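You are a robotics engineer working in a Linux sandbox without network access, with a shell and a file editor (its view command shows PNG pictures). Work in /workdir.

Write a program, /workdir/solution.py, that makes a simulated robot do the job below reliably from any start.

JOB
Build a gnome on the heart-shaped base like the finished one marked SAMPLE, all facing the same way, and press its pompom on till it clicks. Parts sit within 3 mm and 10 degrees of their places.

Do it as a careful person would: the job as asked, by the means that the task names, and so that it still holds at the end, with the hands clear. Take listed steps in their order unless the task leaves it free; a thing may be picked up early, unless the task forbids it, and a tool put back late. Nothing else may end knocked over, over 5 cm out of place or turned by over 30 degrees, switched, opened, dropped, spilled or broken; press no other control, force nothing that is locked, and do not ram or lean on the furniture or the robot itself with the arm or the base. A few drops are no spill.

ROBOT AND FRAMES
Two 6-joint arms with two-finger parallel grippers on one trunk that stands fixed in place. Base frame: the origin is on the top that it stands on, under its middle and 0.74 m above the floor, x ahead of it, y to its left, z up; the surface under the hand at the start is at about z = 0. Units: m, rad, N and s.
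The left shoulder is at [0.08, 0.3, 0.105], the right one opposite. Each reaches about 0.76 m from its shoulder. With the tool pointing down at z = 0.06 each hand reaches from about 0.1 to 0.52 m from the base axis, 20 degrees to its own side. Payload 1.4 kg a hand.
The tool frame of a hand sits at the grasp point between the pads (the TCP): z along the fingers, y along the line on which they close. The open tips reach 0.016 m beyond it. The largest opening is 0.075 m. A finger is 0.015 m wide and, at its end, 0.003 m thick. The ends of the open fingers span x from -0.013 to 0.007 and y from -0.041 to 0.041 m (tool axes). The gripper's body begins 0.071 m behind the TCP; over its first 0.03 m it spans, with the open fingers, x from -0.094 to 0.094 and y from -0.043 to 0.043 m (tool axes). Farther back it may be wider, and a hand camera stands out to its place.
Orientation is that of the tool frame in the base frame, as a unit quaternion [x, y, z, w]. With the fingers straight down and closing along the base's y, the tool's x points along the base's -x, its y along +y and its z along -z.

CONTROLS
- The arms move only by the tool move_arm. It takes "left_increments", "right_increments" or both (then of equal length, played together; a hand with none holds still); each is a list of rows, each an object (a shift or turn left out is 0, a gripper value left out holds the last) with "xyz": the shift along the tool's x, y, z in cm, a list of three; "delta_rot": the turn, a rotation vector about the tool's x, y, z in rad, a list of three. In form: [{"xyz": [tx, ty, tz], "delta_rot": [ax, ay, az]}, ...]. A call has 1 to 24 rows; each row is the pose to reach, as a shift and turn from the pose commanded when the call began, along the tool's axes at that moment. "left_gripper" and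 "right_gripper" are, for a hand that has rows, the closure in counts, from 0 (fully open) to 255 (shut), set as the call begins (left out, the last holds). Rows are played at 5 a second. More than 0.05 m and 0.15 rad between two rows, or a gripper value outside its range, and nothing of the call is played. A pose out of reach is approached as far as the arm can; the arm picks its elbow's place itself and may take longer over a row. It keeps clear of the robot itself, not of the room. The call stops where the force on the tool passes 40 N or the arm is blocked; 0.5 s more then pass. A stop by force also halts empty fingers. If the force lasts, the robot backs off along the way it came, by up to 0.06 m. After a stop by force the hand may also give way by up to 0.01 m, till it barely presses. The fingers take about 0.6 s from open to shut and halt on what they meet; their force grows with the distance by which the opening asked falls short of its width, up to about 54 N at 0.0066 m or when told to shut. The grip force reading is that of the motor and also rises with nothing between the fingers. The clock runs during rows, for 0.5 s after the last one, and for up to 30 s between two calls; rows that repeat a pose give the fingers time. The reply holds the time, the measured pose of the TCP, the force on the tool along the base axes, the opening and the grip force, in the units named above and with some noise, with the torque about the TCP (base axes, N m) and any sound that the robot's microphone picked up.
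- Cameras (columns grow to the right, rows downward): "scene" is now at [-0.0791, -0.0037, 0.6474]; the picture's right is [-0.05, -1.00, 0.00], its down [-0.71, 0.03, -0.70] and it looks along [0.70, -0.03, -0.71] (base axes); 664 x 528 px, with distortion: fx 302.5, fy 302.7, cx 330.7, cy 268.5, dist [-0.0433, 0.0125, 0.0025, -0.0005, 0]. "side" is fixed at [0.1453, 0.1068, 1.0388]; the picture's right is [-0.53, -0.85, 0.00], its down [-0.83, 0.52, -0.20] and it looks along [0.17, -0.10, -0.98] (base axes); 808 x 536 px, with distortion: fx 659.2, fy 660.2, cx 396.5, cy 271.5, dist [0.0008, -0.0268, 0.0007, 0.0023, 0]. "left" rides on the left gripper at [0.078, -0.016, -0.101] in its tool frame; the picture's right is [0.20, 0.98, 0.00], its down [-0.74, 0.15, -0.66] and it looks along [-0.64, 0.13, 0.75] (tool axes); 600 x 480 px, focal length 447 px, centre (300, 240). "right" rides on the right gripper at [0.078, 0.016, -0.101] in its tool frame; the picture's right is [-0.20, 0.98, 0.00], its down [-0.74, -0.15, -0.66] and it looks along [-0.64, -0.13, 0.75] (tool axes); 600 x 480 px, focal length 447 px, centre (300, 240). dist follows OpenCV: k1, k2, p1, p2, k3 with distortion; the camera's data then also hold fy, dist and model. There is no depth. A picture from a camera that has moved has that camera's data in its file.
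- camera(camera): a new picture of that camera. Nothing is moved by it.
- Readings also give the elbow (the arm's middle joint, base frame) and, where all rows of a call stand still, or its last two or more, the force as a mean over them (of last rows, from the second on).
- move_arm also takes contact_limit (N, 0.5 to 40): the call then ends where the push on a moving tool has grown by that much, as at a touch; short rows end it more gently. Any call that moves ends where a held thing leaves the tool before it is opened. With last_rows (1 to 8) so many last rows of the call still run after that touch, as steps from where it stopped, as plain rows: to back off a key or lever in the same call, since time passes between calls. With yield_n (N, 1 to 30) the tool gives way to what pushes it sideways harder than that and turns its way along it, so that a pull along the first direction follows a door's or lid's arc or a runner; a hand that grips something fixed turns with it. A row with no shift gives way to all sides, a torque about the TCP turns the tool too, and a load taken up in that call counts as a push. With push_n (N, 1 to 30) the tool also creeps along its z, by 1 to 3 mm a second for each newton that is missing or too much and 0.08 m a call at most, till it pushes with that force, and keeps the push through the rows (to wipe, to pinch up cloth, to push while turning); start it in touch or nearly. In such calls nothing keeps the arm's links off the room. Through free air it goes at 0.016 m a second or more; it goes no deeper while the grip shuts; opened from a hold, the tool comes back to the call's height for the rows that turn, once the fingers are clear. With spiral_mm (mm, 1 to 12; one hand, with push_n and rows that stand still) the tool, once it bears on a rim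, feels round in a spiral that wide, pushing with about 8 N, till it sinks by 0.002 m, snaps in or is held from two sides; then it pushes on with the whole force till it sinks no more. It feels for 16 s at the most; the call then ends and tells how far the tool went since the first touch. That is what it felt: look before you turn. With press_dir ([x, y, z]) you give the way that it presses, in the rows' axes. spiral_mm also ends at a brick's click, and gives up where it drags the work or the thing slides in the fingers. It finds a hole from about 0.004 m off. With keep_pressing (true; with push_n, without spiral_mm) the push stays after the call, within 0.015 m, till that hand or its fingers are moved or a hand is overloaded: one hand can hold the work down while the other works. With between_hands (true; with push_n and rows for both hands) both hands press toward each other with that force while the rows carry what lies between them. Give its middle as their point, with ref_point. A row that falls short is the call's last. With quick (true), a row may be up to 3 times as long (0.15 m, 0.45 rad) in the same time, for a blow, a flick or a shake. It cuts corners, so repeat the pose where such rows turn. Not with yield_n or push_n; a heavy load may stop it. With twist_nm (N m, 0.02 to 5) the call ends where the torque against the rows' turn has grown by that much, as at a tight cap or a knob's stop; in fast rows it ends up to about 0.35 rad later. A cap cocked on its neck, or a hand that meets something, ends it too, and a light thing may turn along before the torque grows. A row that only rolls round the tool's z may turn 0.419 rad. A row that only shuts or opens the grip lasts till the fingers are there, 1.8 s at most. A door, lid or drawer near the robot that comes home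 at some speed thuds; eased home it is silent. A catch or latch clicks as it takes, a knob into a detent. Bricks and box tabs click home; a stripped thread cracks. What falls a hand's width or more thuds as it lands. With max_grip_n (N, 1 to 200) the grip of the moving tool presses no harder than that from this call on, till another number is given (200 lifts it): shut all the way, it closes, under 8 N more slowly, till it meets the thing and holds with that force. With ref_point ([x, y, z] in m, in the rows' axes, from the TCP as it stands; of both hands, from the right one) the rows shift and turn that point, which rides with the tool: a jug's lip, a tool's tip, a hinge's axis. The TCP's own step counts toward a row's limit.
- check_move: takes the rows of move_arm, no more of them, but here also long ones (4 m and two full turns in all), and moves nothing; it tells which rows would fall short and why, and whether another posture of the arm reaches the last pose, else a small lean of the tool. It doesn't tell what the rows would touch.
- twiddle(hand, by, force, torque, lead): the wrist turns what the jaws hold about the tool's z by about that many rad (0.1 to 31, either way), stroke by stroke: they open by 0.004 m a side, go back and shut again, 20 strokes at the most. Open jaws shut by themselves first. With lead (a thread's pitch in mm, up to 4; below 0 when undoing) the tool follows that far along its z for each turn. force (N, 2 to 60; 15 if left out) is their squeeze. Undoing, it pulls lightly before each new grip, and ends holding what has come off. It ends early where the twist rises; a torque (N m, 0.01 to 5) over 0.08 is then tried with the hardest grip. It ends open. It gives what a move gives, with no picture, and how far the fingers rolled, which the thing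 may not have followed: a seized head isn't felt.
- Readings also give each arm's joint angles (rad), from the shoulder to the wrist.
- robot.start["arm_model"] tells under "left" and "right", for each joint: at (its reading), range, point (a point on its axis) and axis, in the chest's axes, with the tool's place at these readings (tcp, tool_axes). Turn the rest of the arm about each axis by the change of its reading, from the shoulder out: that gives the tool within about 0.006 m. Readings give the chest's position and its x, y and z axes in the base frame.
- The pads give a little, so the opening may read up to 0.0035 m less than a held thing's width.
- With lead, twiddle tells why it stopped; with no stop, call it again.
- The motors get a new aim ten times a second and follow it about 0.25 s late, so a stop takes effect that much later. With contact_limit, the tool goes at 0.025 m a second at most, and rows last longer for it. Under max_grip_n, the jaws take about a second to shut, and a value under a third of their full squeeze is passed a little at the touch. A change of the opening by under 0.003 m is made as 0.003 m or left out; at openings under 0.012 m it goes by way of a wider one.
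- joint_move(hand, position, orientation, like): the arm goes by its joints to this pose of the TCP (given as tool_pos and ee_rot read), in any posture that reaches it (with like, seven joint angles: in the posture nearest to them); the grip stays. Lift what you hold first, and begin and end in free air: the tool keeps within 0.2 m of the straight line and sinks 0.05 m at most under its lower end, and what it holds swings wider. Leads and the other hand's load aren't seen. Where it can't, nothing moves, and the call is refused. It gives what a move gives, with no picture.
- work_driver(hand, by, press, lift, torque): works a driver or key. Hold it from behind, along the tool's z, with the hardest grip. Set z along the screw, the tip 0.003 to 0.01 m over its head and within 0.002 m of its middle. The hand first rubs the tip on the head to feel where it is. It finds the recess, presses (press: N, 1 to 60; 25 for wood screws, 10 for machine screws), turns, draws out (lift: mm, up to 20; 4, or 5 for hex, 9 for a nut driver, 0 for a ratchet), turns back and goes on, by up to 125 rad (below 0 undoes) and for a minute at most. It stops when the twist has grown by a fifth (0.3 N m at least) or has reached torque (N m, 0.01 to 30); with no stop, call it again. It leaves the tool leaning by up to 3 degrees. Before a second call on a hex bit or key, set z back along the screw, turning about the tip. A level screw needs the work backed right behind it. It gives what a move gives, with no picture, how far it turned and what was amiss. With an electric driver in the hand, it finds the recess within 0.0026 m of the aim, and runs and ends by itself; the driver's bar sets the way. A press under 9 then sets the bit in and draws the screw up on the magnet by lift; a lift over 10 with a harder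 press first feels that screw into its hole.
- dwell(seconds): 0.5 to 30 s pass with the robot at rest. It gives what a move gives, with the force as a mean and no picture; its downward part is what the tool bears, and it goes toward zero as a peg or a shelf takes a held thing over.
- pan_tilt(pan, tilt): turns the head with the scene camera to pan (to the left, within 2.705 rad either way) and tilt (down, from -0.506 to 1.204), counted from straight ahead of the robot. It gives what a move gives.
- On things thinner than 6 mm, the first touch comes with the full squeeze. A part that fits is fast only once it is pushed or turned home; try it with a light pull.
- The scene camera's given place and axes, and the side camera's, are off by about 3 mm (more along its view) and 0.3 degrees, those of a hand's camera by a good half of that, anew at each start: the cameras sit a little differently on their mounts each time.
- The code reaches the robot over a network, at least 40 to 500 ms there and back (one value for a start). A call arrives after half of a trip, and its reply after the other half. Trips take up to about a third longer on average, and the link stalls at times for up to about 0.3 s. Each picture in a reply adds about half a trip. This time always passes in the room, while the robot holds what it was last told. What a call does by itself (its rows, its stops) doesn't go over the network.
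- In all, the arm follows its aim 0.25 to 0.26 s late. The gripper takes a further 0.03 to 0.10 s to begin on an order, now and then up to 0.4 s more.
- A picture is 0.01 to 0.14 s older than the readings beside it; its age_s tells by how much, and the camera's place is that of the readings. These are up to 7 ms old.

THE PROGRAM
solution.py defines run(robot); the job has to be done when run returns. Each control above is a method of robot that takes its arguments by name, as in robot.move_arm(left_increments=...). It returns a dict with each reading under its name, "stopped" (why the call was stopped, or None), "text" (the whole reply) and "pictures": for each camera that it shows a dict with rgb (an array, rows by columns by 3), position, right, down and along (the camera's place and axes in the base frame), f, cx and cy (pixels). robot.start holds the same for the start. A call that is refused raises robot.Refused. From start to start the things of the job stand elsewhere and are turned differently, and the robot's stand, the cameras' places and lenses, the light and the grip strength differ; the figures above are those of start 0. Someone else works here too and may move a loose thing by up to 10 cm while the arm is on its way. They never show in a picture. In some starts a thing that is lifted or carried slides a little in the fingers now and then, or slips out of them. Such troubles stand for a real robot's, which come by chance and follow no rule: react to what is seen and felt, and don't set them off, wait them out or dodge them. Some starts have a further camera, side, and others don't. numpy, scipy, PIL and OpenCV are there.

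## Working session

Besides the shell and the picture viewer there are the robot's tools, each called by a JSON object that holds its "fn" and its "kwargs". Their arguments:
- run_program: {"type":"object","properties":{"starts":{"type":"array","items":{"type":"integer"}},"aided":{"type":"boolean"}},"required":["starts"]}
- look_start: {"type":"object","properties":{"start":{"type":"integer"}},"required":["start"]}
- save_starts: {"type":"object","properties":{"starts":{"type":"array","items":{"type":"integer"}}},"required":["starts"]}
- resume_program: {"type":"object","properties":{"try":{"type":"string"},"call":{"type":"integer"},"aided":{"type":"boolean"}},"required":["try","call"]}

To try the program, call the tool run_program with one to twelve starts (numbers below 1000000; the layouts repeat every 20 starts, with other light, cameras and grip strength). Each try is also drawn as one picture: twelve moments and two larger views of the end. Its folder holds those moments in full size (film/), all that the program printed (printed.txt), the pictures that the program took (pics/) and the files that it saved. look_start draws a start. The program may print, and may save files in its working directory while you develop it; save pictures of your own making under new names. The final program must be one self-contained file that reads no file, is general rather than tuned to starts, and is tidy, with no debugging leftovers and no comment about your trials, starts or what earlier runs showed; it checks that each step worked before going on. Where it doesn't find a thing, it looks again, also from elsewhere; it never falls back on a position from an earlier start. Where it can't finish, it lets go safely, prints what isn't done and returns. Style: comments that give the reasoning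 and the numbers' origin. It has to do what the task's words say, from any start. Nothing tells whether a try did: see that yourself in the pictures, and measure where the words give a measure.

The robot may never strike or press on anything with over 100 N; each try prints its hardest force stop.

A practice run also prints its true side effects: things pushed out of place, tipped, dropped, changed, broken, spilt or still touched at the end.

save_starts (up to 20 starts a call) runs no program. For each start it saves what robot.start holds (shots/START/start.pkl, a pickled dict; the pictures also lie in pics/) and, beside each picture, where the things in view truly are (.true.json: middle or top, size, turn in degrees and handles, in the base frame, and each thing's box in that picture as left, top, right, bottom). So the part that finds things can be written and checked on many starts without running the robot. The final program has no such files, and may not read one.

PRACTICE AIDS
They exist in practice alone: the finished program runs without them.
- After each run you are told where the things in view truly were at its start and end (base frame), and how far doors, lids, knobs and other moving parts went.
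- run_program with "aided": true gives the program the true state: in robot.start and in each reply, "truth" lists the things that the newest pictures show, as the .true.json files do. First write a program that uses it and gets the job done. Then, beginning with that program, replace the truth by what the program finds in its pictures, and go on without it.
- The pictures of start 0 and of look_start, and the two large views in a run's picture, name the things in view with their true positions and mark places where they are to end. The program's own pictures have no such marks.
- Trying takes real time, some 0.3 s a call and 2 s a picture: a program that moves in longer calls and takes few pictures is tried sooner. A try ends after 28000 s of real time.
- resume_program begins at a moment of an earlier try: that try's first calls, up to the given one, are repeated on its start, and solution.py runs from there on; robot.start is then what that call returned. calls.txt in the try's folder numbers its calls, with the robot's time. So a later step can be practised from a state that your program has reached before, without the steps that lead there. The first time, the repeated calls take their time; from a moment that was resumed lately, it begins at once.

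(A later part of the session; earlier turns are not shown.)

```bash
cd /workdir; mkdir -p dev v; cat > dev/tab.py <<'E'
import json,pickle
names=None
for s in range(20):
    t=json.load(open(f'shots/{s}/pics/000_scene.true.json'))['things']
    st=pickle.load(open(f'shots/{s}/start.pkl','rb'))
    print('---',s, st['left_tool_pos'], st['right_tool_pos'], st['head pan, tilt'], st['pictures']['scene']['position'], st['pictures']['scene']['f'], st['pictures']['scene']['rgb'].shape, st['pictures']['left']['f'],st['pictures']['left']['rgb'].shape, list(st['pictures']))
    for o in t: print('   %-18s'%o['name'],o['centre'],o['size'],o['yaw'],o['tilt'],o['foot_top_z'])
E
python3 dev/tab.py
```

```text
--- 0 [0.3919, 0.2951, 0.1145] [0.3965, -0.2956, 0.12] [-0.045, 0.794] [-0.0791 -0.0037  0.6474] 302.5 (528, 664, 3) 447.1 (480, 600, 3) ['scene', 'right', 'left', 'side']
   gnome base         [0.349, -0.103, 0.064] [0.17, 0.154, 0.128] 28.0 0 [0.0, 0.128]
   gnome shoe block   [0.297, 0.305, 0.023] [0.056, 0.067, 0.016] -90.0 0 [0.015, 0.031]
   gnome body         [0.395, 0.215, 0.043] [0.055, 0.055, 0.055] -90.0 0 [0.015, 0.07]
   gnome beard        [0.395, 0.305, 0.052] [0.045, 0.065, 0.059] -90.0 0 [0.022, 0.081]
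   gnome nose         [0.325, 0.122, 0.013] [0.019, 0.019, 0.025] 130.0 0 [0.0, 0.025]
   gnome hat          [0.391, -0.445, 0.075] [0.047, 0.047, 0.094] -91.0 0 [0.028, 0.122]
   heart stake        [0.412, -0.345, 0.054] [0.054, 0.005, 0.102] -91.0 0 [0.003, 0.105]
   pink pompom        [0.292, -0.369, 0.04] [0.025, 0.025, 0.024] -91.0 0 [0.028, 0.052]
   beard board        [0.345, 0.26, 0.041] [0.19, 0.2, 0.081] -90.0 0 [0.0, 0.081]
   hat board          [0.337, -0.39, 0.014] [0.19, 0.2, 0.028] -91.0 0 [0.0, 0.028]
   sample gnome       [0.599, -0.162, 0.121] [0.19, 0.17, 0.242] -103.0 0 [0.0, 0.242]
--- 1 [0.3965, 0.2953, 0.1132] [0.3981, -0.2957, 0.1192] [-0.234, 1.164] [-0.1031 -0.0136  0.6213] 300.9 (528, 664, 3) 447.1 (480, 600, 3) ['scene', 'right', 'left', 'side']
   gnome base         [0.259, -0.074, 0.064] [0.17, 0.154, 0.128] 165.0 0 [0.0, 0.128]
   gnome shoe block   [0.247, 0.255, 0.023] [0.056, 0.067, 0.016] -90.0 0 [0.015, 0.031]
   gnome body         [0.345, 0.165, 0.043] [0.055, 0.055, 0.055] -90.0 0 [0.015, 0.07]
   gnome beard        [0.345, 0.255, 0.052] [0.045, 0.065, 0.059] -90.0 0 [0.022, 0.081]
   gnome nose         [0.24, 0.165, 0.02] [0.019, 0.019, 0.025] -90.0 0 [0.007, 0.033]
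   gnome hat          [0.332, -0.426, 0.075] [0.047, 0.047, 0.094] -89.0 0 [0.028, 0.122]
   heart stake        [0.35, -0.325, 0.054] [0.054, 0.005, 0.102] -89.0 0 [0.003, 0.105]
   pink pompom        [0.231, -0.352, 0.04] [0.025, 0.025, 0.024] -89.0 0 [0.028, 0.052]
   sample gnome       [0.522, -0.329, 0.121] [0.19, 0.17, 0.242] -73.0 0 [0.0, 0.242]
   beard board        [0.295, 0.21, 0.041] [0.19, 0.2, 0.081] -90.0 0 [0.0, 0.081]
   hat board          [0.276, -0.371, 0.014] [0.19, 0.2, 0.028] -89.0 0 [0.0, 0.028]
--- 2 [0.3959, 0.2947, 0.1129] [0.3967, -0.2952, 0.1191] [-0.035, 0.993] [-0.0899 -0.0025  0.6323] 308.0 (528, 664, 3) 447.1 (480, 600, 3) ['scene', 'right', 'left', 'side']
   gnome base         [0.307, -0.056, 0.064] [0.17, 0.154, 0.128] -55.0 0 [0.0, 0.128]
   gnome shoe block   [0.247, 0.355, 0.023] [0.056, 0.067, 0.016] -90.0 0 [0.015, 0.031]
   gnome body         [0.345, 0.265, 0.043] [0.055, 0.055, 0.055] -90.0 0 [0.015, 0.07]
   gnome beard        [0.345, 0.355, 0.052] [0.045, 0.065, 0.059] -90.0 0 [0.022, 0.081]
   gnome nose         [0.488, 0.102, 0.013] [0.019, 0.019, 0.025] -131.0 0 [0.0, 0.025]
   gnome hat          [0.311, -0.402, 0.075] [0.047, 0.047, 0.094] -100.0 0 [0.028, 0.122]
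   heart stake        [0.347, -0.306, 0.054] [0.054, 0.005, 0.102] -100.0 0 [0.003, 0.105]
   pink pompom        [0.225, -0.311, 0.04] [0.025, 0.025, 0.024] -100.0 0 [0.028, 0.052]
   beard board        [0.295, 0.31, 0.041] [0.19, 0.2, 0.081] -90.0 0 [0.0, 0.081]
   hat board          [0.266, -0.338, 0.014] [0.19, 0.2, 0.028] -100.0 0 [0.0, 0.028]
   sample gnome       [0.54, -0.18, 0.121] [0.19, 0.17, 0.242] -80.0 0 [0.0, 0.242]
--- 3 [0.3967, 0.2947, 0.1126] [0.3965, -0.2956, 0.1195] [-0.017, 0.951] [-0.0875 -0.0013  0.6352] 324.9 (528, 664, 3) 447.1 (480, 600, 3) ['scene', 'right', 'left', 'side']
   gnome base         [0.315, -0.006, 0.064] [0.17, 0.154, 0.128] -99.0 0 [0.0, 0.128]
   gnome shoe block   [0.249, 0.313, 0.023] [0.056, 0.067, 0.016] -92.0 0 [0.015, 0.031]
   gnome body         [0.343, 0.22, 0.043] [0.055, 0.055, 0.055] -92.0 0 [0.015, 0.07]
   gnome beard        [0.347, 0.31, 0.052] [0.045, 0.065, 0.059] -92.0 0 [0.022, 0.081]
   gnome nose         [0.292, -0.146, 0.013] [0.019, 0.019, 0.025] -110.0 0 [0.0, 0.025]
   gnome hat          [0.342, -0.336, 0.075] [0.047, 0.047, 0.094] -71.0 0 [0.028, 0.122]
   heart stake        [0.328, -0.235, 0.054] [0.054, 0.005, 0.102] -71.0 0 [0.003, 0.105]
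   pink pompom        [0.223, -0.297, 0.04] [0.025, 0.025, 0.024] -71.0 0 [0.028, 0.052]
   beard board        [0.295, 0.267, 0.041] [0.19, 0.2, 0.081] -92.0 0 [0.0, 0.081]
   sample gnome       [0.526, -0.265, 0.121] [0.19, 0.17, 0.242] -74.0 0 [0.0, 0.242]
   hat board          [0.273, -0.301, 0.014] [0.19, 0.2, 0.028] -71.0 0 [0.0, 0.028]
--- 4 [0.3972, 0.2944, 0.1128] [0.1875, -0.5304, 0.1186] [-0.328, 0.906] [-0.0888 -0.0242  0.6387] 363.2 (528, 664, 3) 447.1 (480, 600, 3) ['scene', 'right', 'left', 'side']
   gnome base         [0.357, -0.125, 0.064] [0.17, 0.154, 0.128] 75.0 0 [0.0, 0.128]
   gnome shoe block   [0.297, 0.205, 0.023] [0.056, 0.067, 0.016] -90.0 0 [0.015, 0.031]
   gnome body         [0.395, 0.115, 0.043] [0.055, 0.055, 0.055] -90.0 0 [0.015, 0.07]
   gnome beard        [0.395, 0.205, 0.052] [0.045, 0.065, 0.059] -90.0 0 [0.022, 0.081]
   gnome nose         [0.214, -0.118, 0.013] [0.019, 0.019, 0.025] 69.0 0 [0.0, 0.025]
   gnome hat          [0.343, -0.521, 0.075] [0.047, 0.047, 0.094] -111.0 0 [0.028, 0.122]
   heart stake        [0.397, -0.435, 0.054] [0.054, 0.005, 0.102] -111.0 0 [0.003, 0.105]
   pink pompom        [0.277, -0.415, 0.04] [0.025, 0.025, 0.024] -111.0 0 [0.028, 0.052]
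   beard board        [0.345, 0.16, 0.041] [0.19, 0.2, 0.081] -90.0 0 [0.0, 0.081]
   hat board          [0.311, -0.45, 0.014] [0.19, 0.2, 0.028] -111.0 0 [0.0, 0.028]
--- 5 [0.396, 0.2954, 0.1135] [0.3964, -0.3011, 0.1214] [-0.147, 0.991] [-0.0904 -0.0103  0.6324] 344.7 (528, 664, 3) 447.1 (480, 600, 3) ['scene', 'right', 'left', 'side']
   gnome base         [0.325, -0.072, 0.064] [0.17, 0.154, 0.128] -139.0 0 [0.0, 0.128]
   gnome shoe block   [0.297, 0.305, 0.023] [0.056, 0.067, 0.016] -90.0 0 [0.015, 0.031]
   gnome body         [0.395, 0.215, 0.043] [0.055, 0.055, 0.055] -90.0 0 [0.015, 0.07]
   gnome beard        [0.395, 0.305, 0.052] [0.045, 0.065, 0.059] -90.0 0 [0.022, 0.081]
   gnome nose         [0.294, 0.086, 0.013] [0.019, 0.019, 0.025] -132.0 0 [0.0, 0.025]
   gnome hat          [0.406, -0.359, 0.075] [0.047, 0.047, 0.094] -75.0 0 [0.028, 0.122]
   heart stake        [0.398, -0.258, 0.054] [0.054, 0.005, 0.102] -75.0 1 [0.003, 0.106]
   pink pompom        [0.289, -0.313, 0.04] [0.025, 0.025, 0.024] -75.0 0 [0.028, 0.052]
   beard board        [0.345, 0.26, 0.041] [0.19, 0.2, 0.081] -90.0 0 [0.0, 0.081]
   hat board          [0.338, -0.32, 0.014] [0.19, 0.2, 0.028] -75.0 0 [0.0, 0.028]
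   sample gnome       [0.61, -0.22, 0.121] [0.19, 0.17, 0.242] -69.0 0 [0.0, 0.242]
--- 6 [0.3928, 0.2956, 0.1096] [0.3983, -0.2951, 0.1247] [0.038, 0.84] [-0.0814  0.0031  0.6437] 362.2 (528, 664, 3) 447.1 (480, 600, 3) ['scene', 'right', 'left', 'side']
   gnome base         [0.31, 0.026, 0.064] [0.17, 0.154, 0.128] -123.0 0 [0.0, 0.128]
   gnome shoe block   [0.297, 0.405, 0.023] [0.056, 0.067, 0.016] -90.0 0 [0.015, 0.031]
   gnome body         [0.395, 0.315, 0.043] [0.055, 0.055, 0.055] -90.0 0 [0.015, 0.07]
   gnome beard        [0.395, 0.405, 0.052] [0.045, 0.065, 0.059] -90.0 0 [0.022, 0.081]
   gnome nose         [0.29, 0.315, 0.02] [0.019, 0.019, 0.025] -90.0 0 [0.007, 0.033]
   gnome hat          [0.369, -0.281, 0.075] [0.047, 0.047, 0.094] -97.0 0 [0.028, 0.122]
   heart stake        [0.402, -0.184, 0.054] [0.054, 0.005, 0.102] -97.0 0 [0.003, 0.105]
   pink pompom        [0.28, -0.193, 0.04] [0.025, 0.025, 0.024] -97.0 0 [0.028, 0.052]
   beard board        [0.345, 0.36, 0.041] [0.19, 0.2, 0.081] -90.0 0 [0.0, 0.081]
   hat board          [0.322, -0.219, 0.014] [0.19, 0.2, 0.028] -97.0 0 [0.0, 0.028]
   sample gnome       [0.6, -0.15, 0.121] [0.19, 0.17, 0.242] -98.0 0 [0.0, 0.242]
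--- 7 [0.3965, 0.295, 0.1199] [0.3048, -0.2957, 0.1261] [-0.14, 1.044] [-0.0938 -0.0093  0.6288] 363.8 (528, 664, 3) 447.1 (480, 600, 3) ['scene', 'right', 'left', 'side']
   gnome base         [0.305, -0.038, 0.064] [0.17, 0.154, 0.128] -158.0 0 [0.0, 0.128]
   gnome shoe block   [0.247, 0.255, 0.023] [0.056, 0.067, 0.016] -90.0 0 [0.015, 0.031]
   gnome body         [0.345, 0.165, 0.043] [0.055, 0.055, 0.055] -90.0 0 [0.015, 0.07]
   gnome beard        [0.345, 0.255, 0.052] [0.045, 0.065, 0.059] -90.0 0 [0.022, 0.081]
   gnome nose         [0.13, -0.036, 0.013] [0.019, 0.019, 0.025] -146.0 0 [0.0, 0.025]
   gnome hat          [0.342, -0.411, 0.075] [0.047, 0.047, 0.094] -58.0 0 [0.028, 0.122]
   heart stake        [0.306, -0.316, 0.054] [0.054, 0.005, 0.102] -58.0 0 [0.003, 0.105]
   pink pompom        [0.217, -0.4, 0.04] [0.025, 0.025, 0.024] -58.0 0 [0.028, 0.052]
   hat board          [0.266, -0.393, 0.014] [0.19, 0.2, 0.028] -58.0 0 [0.0, 0.028]
   beard board        [0.295, 0.21, 0.041] [0.19, 0.2, 0.081] -90.0 0 [0.0, 0.081]
   sample gnome       [0.557, -0.306, 0.121] [0.19, 0.17, 0.242] -88.0 0 [0.0, 0.242]
--- 8 [0.3952, 0.2952, 0.1135] [0.397, -0.2957, 0.1196] [0.016, 1.037] [-0.0926  0.001   0.6293] 343.7 (528, 664, 3) 447.1 (480, 600, 3) ['scene', 'right', 'left', 'side']
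   gnome base         [0.259, -0.034, 0.064] [0.17, 0.154, 0.128] 10.0 0 [0.0, 0.128]
   gnome shoe block   [0.247, 0.355, 0.023] [0.056, 0.067, 0.016] -90.0 0 [0.015, 0.031]
   gnome body         [0.345, 0.265, 0.043] [0.055, 0.055, 0.055] -90.0 0 [0.015, 0.07]
   gnome beard        [0.345, 0.355, 0.052] [0.045, 0.065, 0.059] -90.0 0 [0.022, 0.081]
   gnome nose         [0.397, 0.088, 0.013] [0.019, 0.019, 0.025] -115.0 0 [0.0, 0.025]
   gnome hat          [0.343, -0.357, 0.075] [0.047, 0.047, 0.094] -89.0 0 [0.028, 0.122]
   heart stake        [0.361, -0.257, 0.054] [0.054, 0.005, 0.102] -89.0 0 [0.003, 0.105]
   pink pompom        [0.242, -0.283, 0.04] [0.025, 0.025, 0.024] -89.0 0 [0.028, 0.052]
   beard board        [0.295, 0.31, 0.041] [0.19, 0.2, 0.081] -90.0 0 [0.0, 0.081]
   hat board          [0.287, -0.303, 0.014] [0.19, 0.2, 0.028] -89.0 0 [0.0, 0.028]
   sample gnome       [0.553, -0.22, 0.121] [0.19, 0.17, 0.242] -112.0 0 [0.0, 0.242]
--- 9 [0.3982, 0.295, 0.1123] [0.3978, -0.2959, 0.1193] [0.009, 0.979] [-8.900e-02  6.000e-04  6.333e-01] 368.7 (528, 664, 3) 447.1 (480, 600, 3) ['scene', 'right', 'left', 'side']
   gnome base         [0.305, 0.034, 0.064] [0.17, 0.154, 0.128] 105.0 0 [0.0, 0.128]
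   gnome shoe block   [0.247, 0.355, 0.023] [0.056, 0.067, 0.016] -90.0 0 [0.015, 0.031]
   gnome body         [0.345, 0.265, 0.043] [0.055, 0.055, 0.055] -90.0 0 [0.015, 0.07]
   gnome beard        [0.345, 0.355, 0.052] [0.045, 0.065, 0.059] -90.0 0 [0.022, 0.081]
   gnome nose         [0.167, -0.036, 0.013] [0.019, 0.019, 0.025] 61.0 0 [0.0, 0.025]
   gnome hat          [0.324, -0.337, 0.075] [0.047, 0.047, 0.094] -85.0 0 [0.028, 0.122]
   heart stake        [0.334, -0.236, 0.054] [0.054, 0.005, 0.102] -85.0 0 [0.003, 0.105]
   pink pompom        [0.218, -0.271, 0.04] [0.025, 0.025, 0.024] -85.0 0 [0.028, 0.052]
   beard board        [0.295, 0.31, 0.041] [0.19, 0.2, 0.081] -90.0 0 [0.0, 0.081]
   hat board          [0.264, -0.287, 0.014] [0.19, 0.2, 0.028] -85.0 0 [0.0, 0.028]
   sample gnome       [0.571, -0.194, 0.121] [0.19, 0.17, 0.242] -104.0 0 [0.0, 0.242]
--- 10 [0.3933, 0.2949, 0.1123] [0.3973, -0.2955, 0.1189] [-0.195, 0.962] [-0.0894 -0.0141  0.6345] 293.5 (528, 664, 3) 447.1 (480, 600, 3) ['scene', 'right', 'left', 'side']
   gnome base         [0.25, -0.113, 0.064] [0.17, 0.154, 0.128] -67.0 0 [0.0, 0.128]
   gnome shoe block   [0.255, 0.315, 0.023] [0.056, 0.067, 0.016] -96.0 0 [0.015, 0.031]
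   gnome body         [0.342, 0.215, 0.043] [0.055, 0.055, 0.055] -96.0 0 [0.015, 0.07]
   gnome beard        [0.352, 0.304, 0.052] [0.045, 0.065, 0.059] -96.0 0 [0.022, 0.081]
   gnome nose         [0.238, 0.226, 0.02] [0.019, 0.019, 0.025] -96.0 0 [0.007, 0.033]
   gnome hat          [0.354, -0.448, 0.075] [0.047, 0.047, 0.094] -88.0 0 [0.028, 0.122]
   heart stake        [0.371, -0.348, 0.054] [0.054, 0.005, 0.102] -88.0 0 [0.003, 0.105]
   pink pompom        [0.252, -0.376, 0.04] [0.025, 0.025, 0.024] -88.0 0 [0.028, 0.052]
   beard board        [0.297, 0.265, 0.041] [0.19, 0.2, 0.081] -96.0 0 [0.0, 0.081]
   sample gnome       [0.507, -0.238, 0.121] [0.19, 0.17, 0.242] -91.0 0 [0.0, 0.242]
   hat board          [0.298, -0.395, 0.014] [0.19, 0.2, 0.028] -88.0 0 [0.0, 0.028]
--- 11 [0.3954, 0.2952, 0.1124] [0.3991, -0.2948, 0.1191] [-0.148, 1.063] [-0.095  -0.0097  0.6275] 322.2 (528, 664, 3) 447.1 (480, 600, 3) ['scene', 'right', 'left', 'side']
   gnome base         [0.319, -0.017, 0.064] [0.17, 0.154, 0.128] -126.0 0 [0.0, 0.128]
   gnome shoe block   [0.297, 0.305, 0.023] [0.056, 0.067, 0.016] -90.0 0 [0.015, 0.031]
   gnome body         [0.395, 0.215, 0.043] [0.055, 0.055, 0.055] -90.0 0 [0.015, 0.07]
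   gnome beard        [0.395, 0.305, 0.052] [0.045, 0.065, 0.059] -90.0 0 [0.022, 0.081]
   gnome nose         [0.29, 0.215, 0.02] [0.019, 0.019, 0.025] -90.0 0 [0.007, 0.033]
   gnome hat          [0.377, -0.471, 0.075] [0.047, 0.047, 0.094] -100.0 0 [0.028, 0.122]
   heart stake        [0.413, -0.376, 0.054] [0.054, 0.005, 0.102] -100.0 0 [0.003, 0.105]
   pink pompom        [0.291, -0.379, 0.04] [0.025, 0.025, 0.024] -100.0 0 [0.028, 0.052]
   beard board        [0.345, 0.26, 0.041] [0.19, 0.2, 0.081] -90.0 0 [0.0, 0.081]
   hat board          [0.332, -0.407, 0.014] [0.19, 0.2, 0.028] -100.0 0 [0.0, 0.028]
   sample gnome       [0.57, -0.234, 0.121] [0.19, 0.17, 0.242] -99.0 0 [0.0, 0.242]
--- 12 [0.3962, 0.2949, 0.1129] [0.3975, -0.2953, 0.1191] [-0.183, 1.061] [-0.0954 -0.012   0.6277] 307.5 (528, 664, 3) 447.1 (480, 600, 3) ['scene', 'right', 'left', 'side']
   gnome base         [0.341, -0.064, 0.064] [0.17, 0.154, 0.128] 152.0 0 [0.0, 0.128]
   gnome shoe block   [0.297, 0.305, 0.023] [0.056, 0.067, 0.016] -90.0 0 [0.015, 0.031]
   gnome body         [0.395, 0.215, 0.043] [0.055, 0.055, 0.055] -90.0 0 [0.015, 0.07]
   gnome beard        [0.395, 0.305, 0.052] [0.045, 0.065, 0.059] -90.0 0 [0.022, 0.081]
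   gnome nose         [0.175, 0.1, 0.013] [0.019, 0.019, 0.025] 146.0 0 [0.0, 0.025]
   gnome hat          [0.383, -0.371, 0.075] [0.047, 0.047, 0.094] -101.0 0 [0.028, 0.122]
   heart stake        [0.421, -0.276, 0.054] [0.054, 0.005, 0.102] -101.0 0 [0.003, 0.105]
   pink pompom        [0.299, -0.278, 0.04] [0.025, 0.025, 0.024] -101.0 0 [0.028, 0.052]
   beard board        [0.345, 0.26, 0.041] [0.19, 0.2, 0.081] -90.0 0 [0.0, 0.081]
   hat board          [0.34, -0.306, 0.014] [0.19, 0.2, 0.028] -101.0 0 [0.0, 0.028]
   sample gnome       [0.604, -0.189, 0.121] [0.19, 0.17, 0.242] -94.0 0 [0.0, 0.242]
--- 13 [0.3972, 0.2947, 0.1229] [0.3967, -0.2958, 0.1233] [-0.056, 0.813] [-0.0801 -0.0045  0.6458] 279.2 (528, 664, 3) 447.1 (480, 600, 3) ['scene', 'right', 'left', 'side']
   gnome base         [0.316, 0.003, 0.064] [0.17, 0.154, 0.128] 49.0 0 [0.0, 0.128]
   gnome shoe block   [0.297, 0.355, 0.023] [0.056, 0.067, 0.016] -90.0 0 [0.015, 0.031]
   gnome body         [0.395, 0.265, 0.043] [0.055, 0.055, 0.055] -90.0 0 [0.015, 0.07]
   gnome beard        [0.395, 0.355, 0.052] [0.045, 0.065, 0.059] -90.0 0 [0.022, 0.081]
   gnome nose         [0.196, 0.176, 0.013] [0.019, 0.019, 0.025] 39.0 0 [0.0, 0.025]
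   gnome hat          [0.382, -0.32, 0.075] [0.047, 0.047, 0.094] -81.0 0 [0.028, 0.122]
   heart stake        [0.387, -0.219, 0.054] [0.054, 0.005, 0.102] -81.0 0 [0.003, 0.105]
   pink pompom        [0.272, -0.261, 0.04] [0.025, 0.025, 0.024] -81.0 0 [0.028, 0.052]
   beard board        [0.345, 0.31, 0.041] [0.19, 0.2, 0.081] -90.0 0 [0.0, 0.081]
   hat board          [0.32, -0.274, 0.014] [0.19, 0.2, 0.028] -81.0 0 [0.0, 0.028]
   sample gnome       [0.564, -0.187, 0.121] [0.19, 0.17, 0.242] -84.0 0 [0.0, 0.242]
--- 14 [0.3971, 0.2958, 0.1129] [0.398, -0.2952, 0.1191] [0.093, 0.99] [-0.09    0.0066  0.6325] 362.0 (528, 664, 3) 447.1 (480, 600, 3) ['scene', 'right', 'left', 'side']
   gnome base         [0.336, 0.029, 0.064] [0.17, 0.154, 0.128] 177.0 0 [0.0, 0.128]
   gnome shoe block   [0.301, 0.367, 0.023] [0.056, 0.067, 0.016] -101.0 0 [0.015, 0.031]
   gnome body         [0.38, 0.261, 0.043] [0.055, 0.055, 0.055] -101.0 0 [0.015, 0.07]
   gnome beard        [0.397, 0.349, 0.052] [0.045, 0.065, 0.059] -101.0 0 [0.022, 0.081]
   gnome nose         [0.204, 0.07, 0.013] [0.019, 0.019, 0.025] 17.0 0 [0.0, 0.025]
   gnome hat          [0.374, -0.291, 0.075] [0.047, 0.047, 0.094] -71.0 0 [0.028, 0.122]
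   heart stake        [0.359, -0.19, 0.054] [0.054, 0.005, 0.102] -71.0 0 [0.003, 0.105]
   pink pompom        [0.255, -0.253, 0.04] [0.025, 0.025, 0.024] -71.0 0 [0.028, 0.052]
   beard board        [0.34, 0.314, 0.041] [0.19, 0.2, 0.081] -101.0 0 [0.0, 0.081]
   hat board          [0.304, -0.257, 0.014] [0.19, 0.2, 0.028] -71.0 0 [0.0, 0.028]
   sample gnome       [0.586, -0.139, 0.121] [0.19, 0.17, 0.242] -117.0 0 [0.0, 0.242]
--- 15 [0.3967, 0.295, 0.1128] [0.3966, -0.295, 0.1195] [-0.138, 0.909] [-0.0857 -0.0104  0.6383] 283.1 (528, 664, 3) 447.1 (480, 600, 3) ['scene', 'right', 'left', 'side']
   gnome base         [0.26, -0.064, 0.064] [0.17, 0.154, 0.128] -46.0 0 [0.0, 0.128]
   gnome shoe block   [0.25, 0.267, 0.023] [0.056, 0.067, 0.016] -98.0 0 [0.015, 0.031]
   gnome body         [0.335, 0.165, 0.043] [0.055, 0.055, 0.055] -98.0 0 [0.015, 0.07]
   gnome beard        [0.347, 0.254, 0.052] [0.045, 0.065, 0.059] -98.0 0 [0.022, 0.081]
   gnome nose         [0.231, 0.179, 0.02] [0.019, 0.019, 0.025] -98.0 0 [0.007, 0.033]
   gnome hat          [0.32, -0.427, 0.075] [0.047, 0.047, 0.094] -102.0 0 [0.028, 0.122]
   heart stake        [0.36, -0.333, 0.054] [0.054, 0.005, 0.102] -102.0 0 [0.003, 0.105]
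   pink pompom        [0.238, -0.333, 0.04] [0.025, 0.025, 0.024] -102.0 0 [0.028, 0.052]
   beard board        [0.291, 0.217, 0.041] [0.19, 0.2, 0.081] -98.0 0 [0.0, 0.081]
   hat board          [0.278, -0.362, 0.014] [0.19, 0.2, 0.028] -102.0 0 [0.0, 0.028]
   sample gnome       [0.562, -0.296, 0.121] [0.19, 0.17, 0.242] -95.0 0 [0.0, 0.242]
--- 16 [0.3971, 0.2956, 0.1125] [0.3963, -0.2957, 0.1198] [-0.211, 0.864] [-0.0842 -0.0163  0.6419] 327.7 (528, 664, 3) 447.1 (480, 600, 3) ['scene', 'right', 'left', 'side']
   gnome base         [0.353, -0.159, 0.064] [0.17, 0.154, 0.128] 67.0 0 [0.0, 0.128]
   gnome shoe block   [0.296, 0.261, 0.023] [0.056, 0.067, 0.016] -102.0 0 [0.015, 0.031]
   gnome body         [0.373, 0.152, 0.043] [0.055, 0.055, 0.055] -102.0 0 [0.015, 0.07]
   gnome beard        [0.392, 0.24, 0.052] [0.045, 0.065, 0.059] -102.0 0 [0.022, 0.081]
   gnome nose         [0.31, -0.012, 0.013] [0.019, 0.019, 0.025] 117.0 0 [0.0, 0.025]
   gnome hat          [0.397, -0.489, 0.075] [0.047, 0.047, 0.094] -95.0 0 [0.028, 0.122]
   heart stake        [0.424, -0.391, 0.054] [0.054, 0.005, 0.102] -95.0 0 [0.003, 0.105]
   pink pompom        [0.303, -0.406, 0.04] [0.025, 0.025, 0.024] -95.0 0 [0.028, 0.052]
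   beard board        [0.333, 0.207, 0.041] [0.19, 0.2, 0.081] -102.0 0 [0.0, 0.081]
   hat board          [0.347, -0.429, 0.014] [0.19, 0.2, 0.028] -95.0 0 [0.0, 0.028]
   sample gnome       [0.621, -0.215, 0.121] [0.19, 0.17, 0.242] -84.0 0 [0.0, 0.242]
--- 17 [0.3981, 0.2951, 0.1129] [0.3972, -0.2957, 0.119] [-0.176, 1.178] [-0.1034 -0.01    0.6204] 278.7 (528, 664, 3) 447.1 (480, 600, 3) ['scene', 'right', 'left', 'side']
   gnome base         [0.268, -0.095, 0.064] [0.17, 0.154, 0.128] -76.0 0 [0.0, 0.128]
   gnome shoe block   [0.247, 0.255, 0.023] [0.056, 0.067, 0.016] -90.0 0 [0.015, 0.031]
   gnome body         [0.345, 0.165, 0.043] [0.055, 0.055, 0.055] -90.0 0 [0.015, 0.07]
   gnome beard        [0.345, 0.255, 0.052] [0.045, 0.065, 0.059] -90.0 0 [0.022, 0.081]
   gnome nose         [0.105, -0.017, 0.013] [0.019, 0.019, 0.025] 100.0 0 [0.0, 0.025]
   gnome hat          [0.318, -0.461, 0.075] [0.047, 0.047, 0.094] -106.0 0 [0.028, 0.122]
   heart stake        [0.364, -0.371, 0.054] [0.054, 0.005, 0.102] -106.0 0 [0.003, 0.105]
   pink pompom        [0.243, -0.362, 0.04] [0.025, 0.025, 0.024] -106.0 0 [0.028, 0.052]
   beard board        [0.295, 0.21, 0.041] [0.19, 0.2, 0.081] -90.0 0 [0.0, 0.081]
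   sample gnome       [0.529, -0.333, 0.121] [0.19, 0.17, 0.242] -76.0 0 [0.0, 0.242]
   hat board          [0.28, -0.393, 0.014] [0.19, 0.2, 0.028] -106.0 0 [0.0, 0.028]
--- 18 [0.3973, 0.2957, 0.1138] [0.397, -0.2957, 0.1206] [-0.045, 0.909] [-0.0851 -0.0034  0.6383] 323.6 (528, 664, 3) 447.1 (480, 600, 3) ['scene', 'right', 'left', 'side']
   gnome base         [0.363, -0.055, 0.064] [0.17, 0.154, 0.128] -176.0 0 [0.0, 0.128]
   gnome shoe block   [0.297, 0.312, 0.023] [0.056, 0.067, 0.016] -92.0 0 [0.015, 0.031]
   gnome body         [0.391, 0.218, 0.043] [0.055, 0.055, 0.055] -92.0 0 [0.015, 0.07]
   gnome beard        [0.394, 0.308, 0.052] [0.045, 0.065, 0.059] -92.0 0 [0.022, 0.081]
   gnome nose         [0.379, 0.059, 0.013] [0.019, 0.019, 0.025] 10.0 0 [0.0, 0.025]
   gnome hat          [0.361, -0.368, 0.075] [0.047, 0.047, 0.094] -93.0 0 [0.028, 0.122]
   heart stake        [0.386, -0.27, 0.054] [0.054, 0.005, 0.102] -93.0 0 [0.003, 0.105]
   pink pompom        [0.265, -0.288, 0.04] [0.025, 0.025, 0.024] -93.0 0 [0.028, 0.052]
   beard board        [0.343, 0.265, 0.041] [0.19, 0.2, 0.081] -92.0 0 [0.0, 0.081]
   hat board          [0.309, -0.31, 0.014] [0.19, 0.2, 0.028] -93.0 0 [0.0, 0.028]
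   sample gnome       [0.594, -0.277, 0.121] [0.19, 0.17, 0.242] -63.0 0 [0.0, 0.242]
--- 19 [0.3981, 0.2951, 0.104] [0.3969, -0.2958, 0.1194] [-0.099, 0.836] [-0.0815 -0.0079  0.644 ] 302.2 (528, 664, 3) 447.1 (480, 600, 3) ['scene', 'right', 'left', 'side']
   gnome base         [0.312, -0.039, 0.064] [0.17, 0.154, 0.128] 37.0 0 [0.0, 0.128]
   gnome shoe block   [0.247, 0.355, 0.023] [0.056, 0.067, 0.016] -90.0 0 [0.015, 0.031]
   gnome body         [0.345, 0.265, 0.043] [0.055, 0.055, 0.055] -90.0 0 [0.015, 0.07]
   gnome beard        [0.345, 0.355, 0.052] [0.045, 0.065, 0.059] -90.0 0 [0.022, 0.081]
   gnome nose         [0.231, 0.115, 0.013] [0.019, 0.019, 0.025] 17.0 0 [0.0, 0.025]
   gnome hat          [0.303, -0.429, 0.075] [0.047, 0.047, 0.094] -122.0 0 [0.028, 0.122]
   heart stake        [0.372, -0.354, 0.054] [0.054, 0.005, 0.102] -122.0 0 [0.003, 0.105]
   pink pompom        [0.257, -0.312, 0.04] [0.025, 0.025, 0.024] -122.0 0 [0.028, 0.052]
   beard board        [0.295, 0.31, 0.041] [0.19, 0.2, 0.081] -90.0 0 [0.0, 0.081]
   hat board          [0.285, -0.353, 0.014] [0.19, 0.2, 0.028] -122.0 0 [0.0, 0.028]
   sample gnome       [0.528, -0.224, 0.121] [0.19, 0.17, 0.242] -89.0 0 [0.0, 0.242]
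```

```bash
cd /workdir; cat > dev/mont.py <<'E'
import cv2,numpy as np
for k in range(2):
    ims=[]
    for s in range(k*10,k*10+10):
        im=cv2.imread(f'shots/{s}/pics/000_scene.png')
        h,w=im.shape[:2]
        im=im[int(h*0.28):int(h*0.80),int(w*.1):int(w*.9)]
        im=cv2.resize(im,(800,410))
        cv2.putText(im,str(s),(5,25),0,0.9,(0,255,255),2)
        ims.append(im)
    cv2.imwrite(f'v/m{k}.png',np.vstack([np.hstack(ims[i:i+2]) for i in range(0,10,2)]))
E
python3 dev/mont.py
```

```text
(no output)
```

View /workdir/v/m0.png

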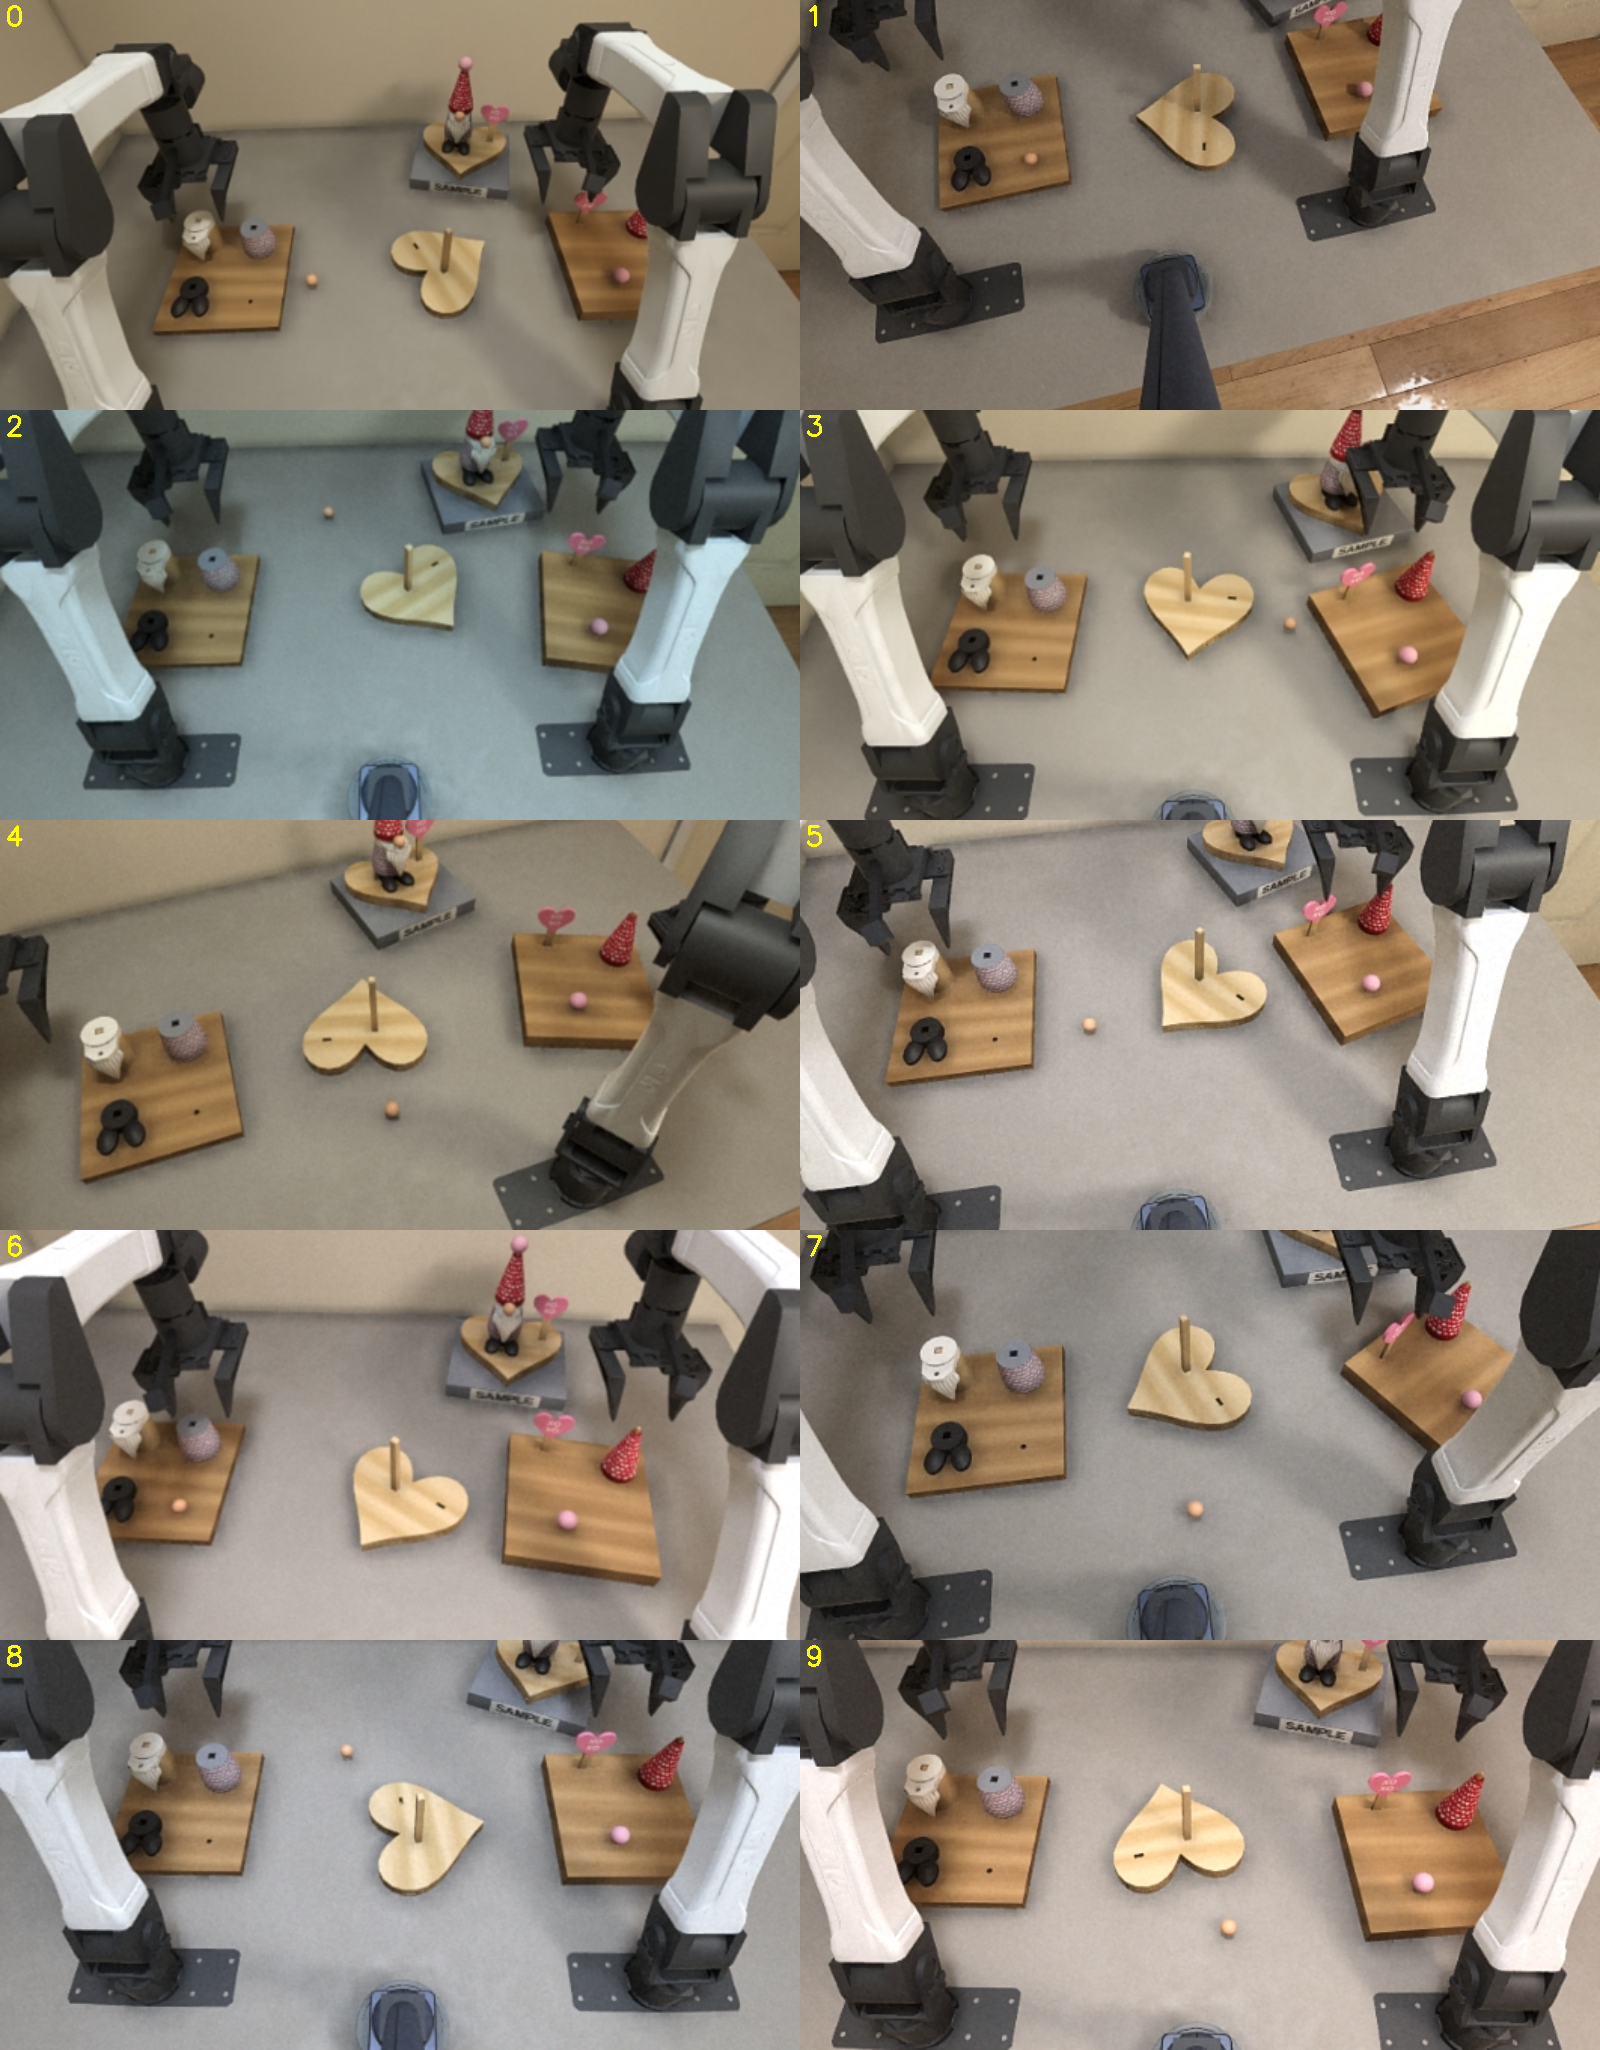

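```bash
cd /workdir; cat > dev/kin0.py <<'E'
import pickle,numpy as np
from scipy.spatial.transform import Rotation as Ro
np.set_printoptions(precision=4,suppress=True,linewidth=150)
def fk(m,q):
    R=np.eye(3);t=np.zeros(3);pts=[];ax=[]
    for i in range(7):
        a=np.array(m['axis'][i]);p=np.array(m['point'][i])
        pts.append(R@p+t);ax.append(R@a)
        if np.linalg.norm(a)<.5: continue
        Ri=Ro.from_rotvec(a/np.linalg.norm(a)*(q[i]-m['at'][i])).as_matrix()
        t=t+R@(p-Ri@p);R=R@Ri
    return R@np.array(m['tcp'])+t,R@np.array(m['tool_axes']).T,np.array(pts),np.array(ax)
for s in (0,4,7):
  st=pickle.load(open(f'shots/{s}/start.pkl','rb'))
  for h in ('left','right'):
    m=st['arm_model'][h]
    p,R,pts,ax=fk(m,[0,0,0,np.pi/2,np.pi/2,np.pi/2,0])
    print(s,h,m['at'],p);print(R);print(np.hstack([pts,ax]))
    c=st['pictures'][h]
    Rt=Ro.from_quat(st[h+'_ee_rot']).as_matrix()
    print('cam',Rt.T@(c['position']-st[h+'_tool_pos']),Rt.T@c['right'],Rt.T@c['down'],Rt.T@c['along'])
E
python3 dev/kin0.py
```

```text
0 left [0.0089, 0.44017, 0.0, 1.33448, 1.40359, 1.56242, 0.01152] [0.281  0.3    0.0837]
[[-1.      0.0001  0.    ]
 [ 0.      1.      0.    ]
 [ 0.0001  0.     -1.    ]]
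[[ 0.06    0.3    -0.0409  0.      0.     -1.    ]
 [ 0.08    0.3     0.      0.0001  1.      0.    ]
 [ 0.08    0.3     0.      0.      0.      0.    ]
 [ 0.08    0.3     0.2641  0.0001  1.     -0.    ]
 [ 0.325   0.2999  0.324   0.0001  1.      0.    ]
 [ 0.3645  0.3     0.25    1.     -0.0001 -0.0001]
 [ 0.325   0.3     0.2147 -0.     -0.      1.    ]]
cam [ 0.0771 -0.0163 -0.1009] [0.2033 0.979  0.0015] [-0.7378  0.1543 -0.6571] [-0.6436  0.1326  0.7538]
0 right [0.0082, 0.45902, 0.0, 1.28561, 1.43082, 1.56399, 0.0089] [ 0.281  -0.3     0.0838]
[[-1.      0.0001 -0.0001]
 [ 0.0001  1.     -0.    ]
 [ 0.0001 -0.     -1.    ]]
[[ 0.06   -0.3    -0.0409  0.      0.      1.    ]
 [ 0.08   -0.3     0.      0.0001  1.      0.    ]
 [ 0.08   -0.3     0.      0.      0.      0.    ]
 [ 0.08   -0.3     0.264   0.0001  1.      0.    ]
 [ 0.325  -0.3     0.324   0.0001  1.      0.    ]
 [ 0.3645 -0.3     0.25   -1.      0.0001  0.0001]
 [ 0.3249 -0.3     0.2148 -0.0001 -0.     -1.    ]]
cam [ 0.0774  0.0156 -0.1009] [-0.2042  0.9789  0.0024] [-0.7373 -0.1521 -0.6582] [-0.644  -0.136   0.7528]
4 left [0.0096, 0.4393, 0.0, 1.33779, 1.37759, 1.56067, 0.01274] [0.281  0.3    0.0837]
[[-1.      0.0001  0.0001]
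 [ 0.      1.      0.0001]
 [-0.      0.0001 -1.    ]]
[[ 0.06    0.3    -0.0409  0.      0.     -1.    ]
 [ 0.08    0.3    -0.     -0.      1.      0.    ]
 [ 0.08    0.3    -0.      0.      0.      0.    ]
 [ 0.08    0.3     0.2641 -0.      1.     -0.    ]
 [ 0.325   0.3     0.324  -0.      1.     -0.    ]
 [ 0.3645  0.3001  0.25    1.     -0.      0.0001]
 [ 0.325   0.3     0.2147 -0.0001 -0.0001  1.    ]]
cam [ 0.0785 -0.0156 -0.1007] [ 0.202   0.9793 -0.0006] [-0.7382  0.1518 -0.6573] [-0.6436  0.1332  0.7537]
4 right [-0.92485, 0.05428, 0.0, 1.79629, 1.28683, 1.58109, -0.92084] [ 0.281  -0.3     0.0837]
[[-1.     -0.      0.0002]
 [ 0.      1.      0.0001]
 [-0.0001  0.     -1.    ]]
[[ 0.06   -0.3    -0.0409  0.      0.      1.    ]
 [ 0.0801 -0.3     0.      0.0001  1.      0.    ]
 [ 0.0801 -0.3     0.      0.      0.      0.    ]
 [ 0.08   -0.3     0.264   0.0001  1.     -0.    ]
 [ 0.325  -0.3     0.3241  0.0001  1.      0.    ]
 [ 0.3645 -0.3001  0.2501 -1.      0.0001 -0.0002]
 [ 0.325  -0.3     0.2148  0.0002  0.0001 -1.    ]]
cam [ 0.078   0.0167 -0.1008] [-0.203   0.9792 -0.0011] [-0.7382 -0.1538 -0.6567] [-0.6432 -0.1325  0.7541]
7 left [0.0096, 0.44454, 0.0, 1.30359, 1.41302, 1.56294, 0.0096] [0.2809 0.3    0.0837]
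[[-1.     -0.     -0.0002]
 [-0.0001  1.     -0.    ]
 [ 0.0002 -0.     -1.    ]]
[[ 0.06    0.3    -0.0409  0.      0.     -1.    ]
 [ 0.08    0.3    -0.     -0.      1.      0.    ]
 [ 0.08    0.3    -0.      0.      0.      0.    ]
 [ 0.08    0.3     0.264  -0.      1.     -0.    ]
 [ 0.325   0.3     0.324  -0.      1.      0.    ]
 [ 0.3645  0.3     0.25    1.     -0.     -0.0001]
 [ 0.325   0.3001  0.2147  0.0002  0.      1.    ]]
cam [ 0.0777 -0.0153 -0.1005] [0.2034 0.9791 0.    ] [-0.7384  0.1534 -0.6565] [-0.6429  0.1334  0.7543]
7 right [0.00995, 0.07767, 0.0, 1.74358, 1.33657, 1.56207, 0.01257] [ 0.281  -0.3     0.0837]
[[-1.      0.0001  0.0001]
 [ 0.0001  1.      0.    ]
 [-0.0001 -0.     -1.    ]]
[[ 0.06   -0.3    -0.0409  0.      0.      1.    ]
 [ 0.08   -0.3     0.      0.0001  1.      0.    ]
 [ 0.08   -0.3     0.      0.      0.      0.    ]
 [ 0.08   -0.3     0.264   0.0001  1.     -0.    ]
 [ 0.325  -0.3     0.3241  0.0001  1.     -0.    ]
 [ 0.3645 -0.3     0.2501 -1.      0.     -0.0001]
 [ 0.325  -0.3     0.2148  0.0001  0.     -1.    ]]
cam [ 0.0777  0.0169 -0.101 ] [-0.2015  0.9795  0.0022] [-0.739  -0.1505 -0.6566] [-0.6428 -0.1339  0.7542]
```

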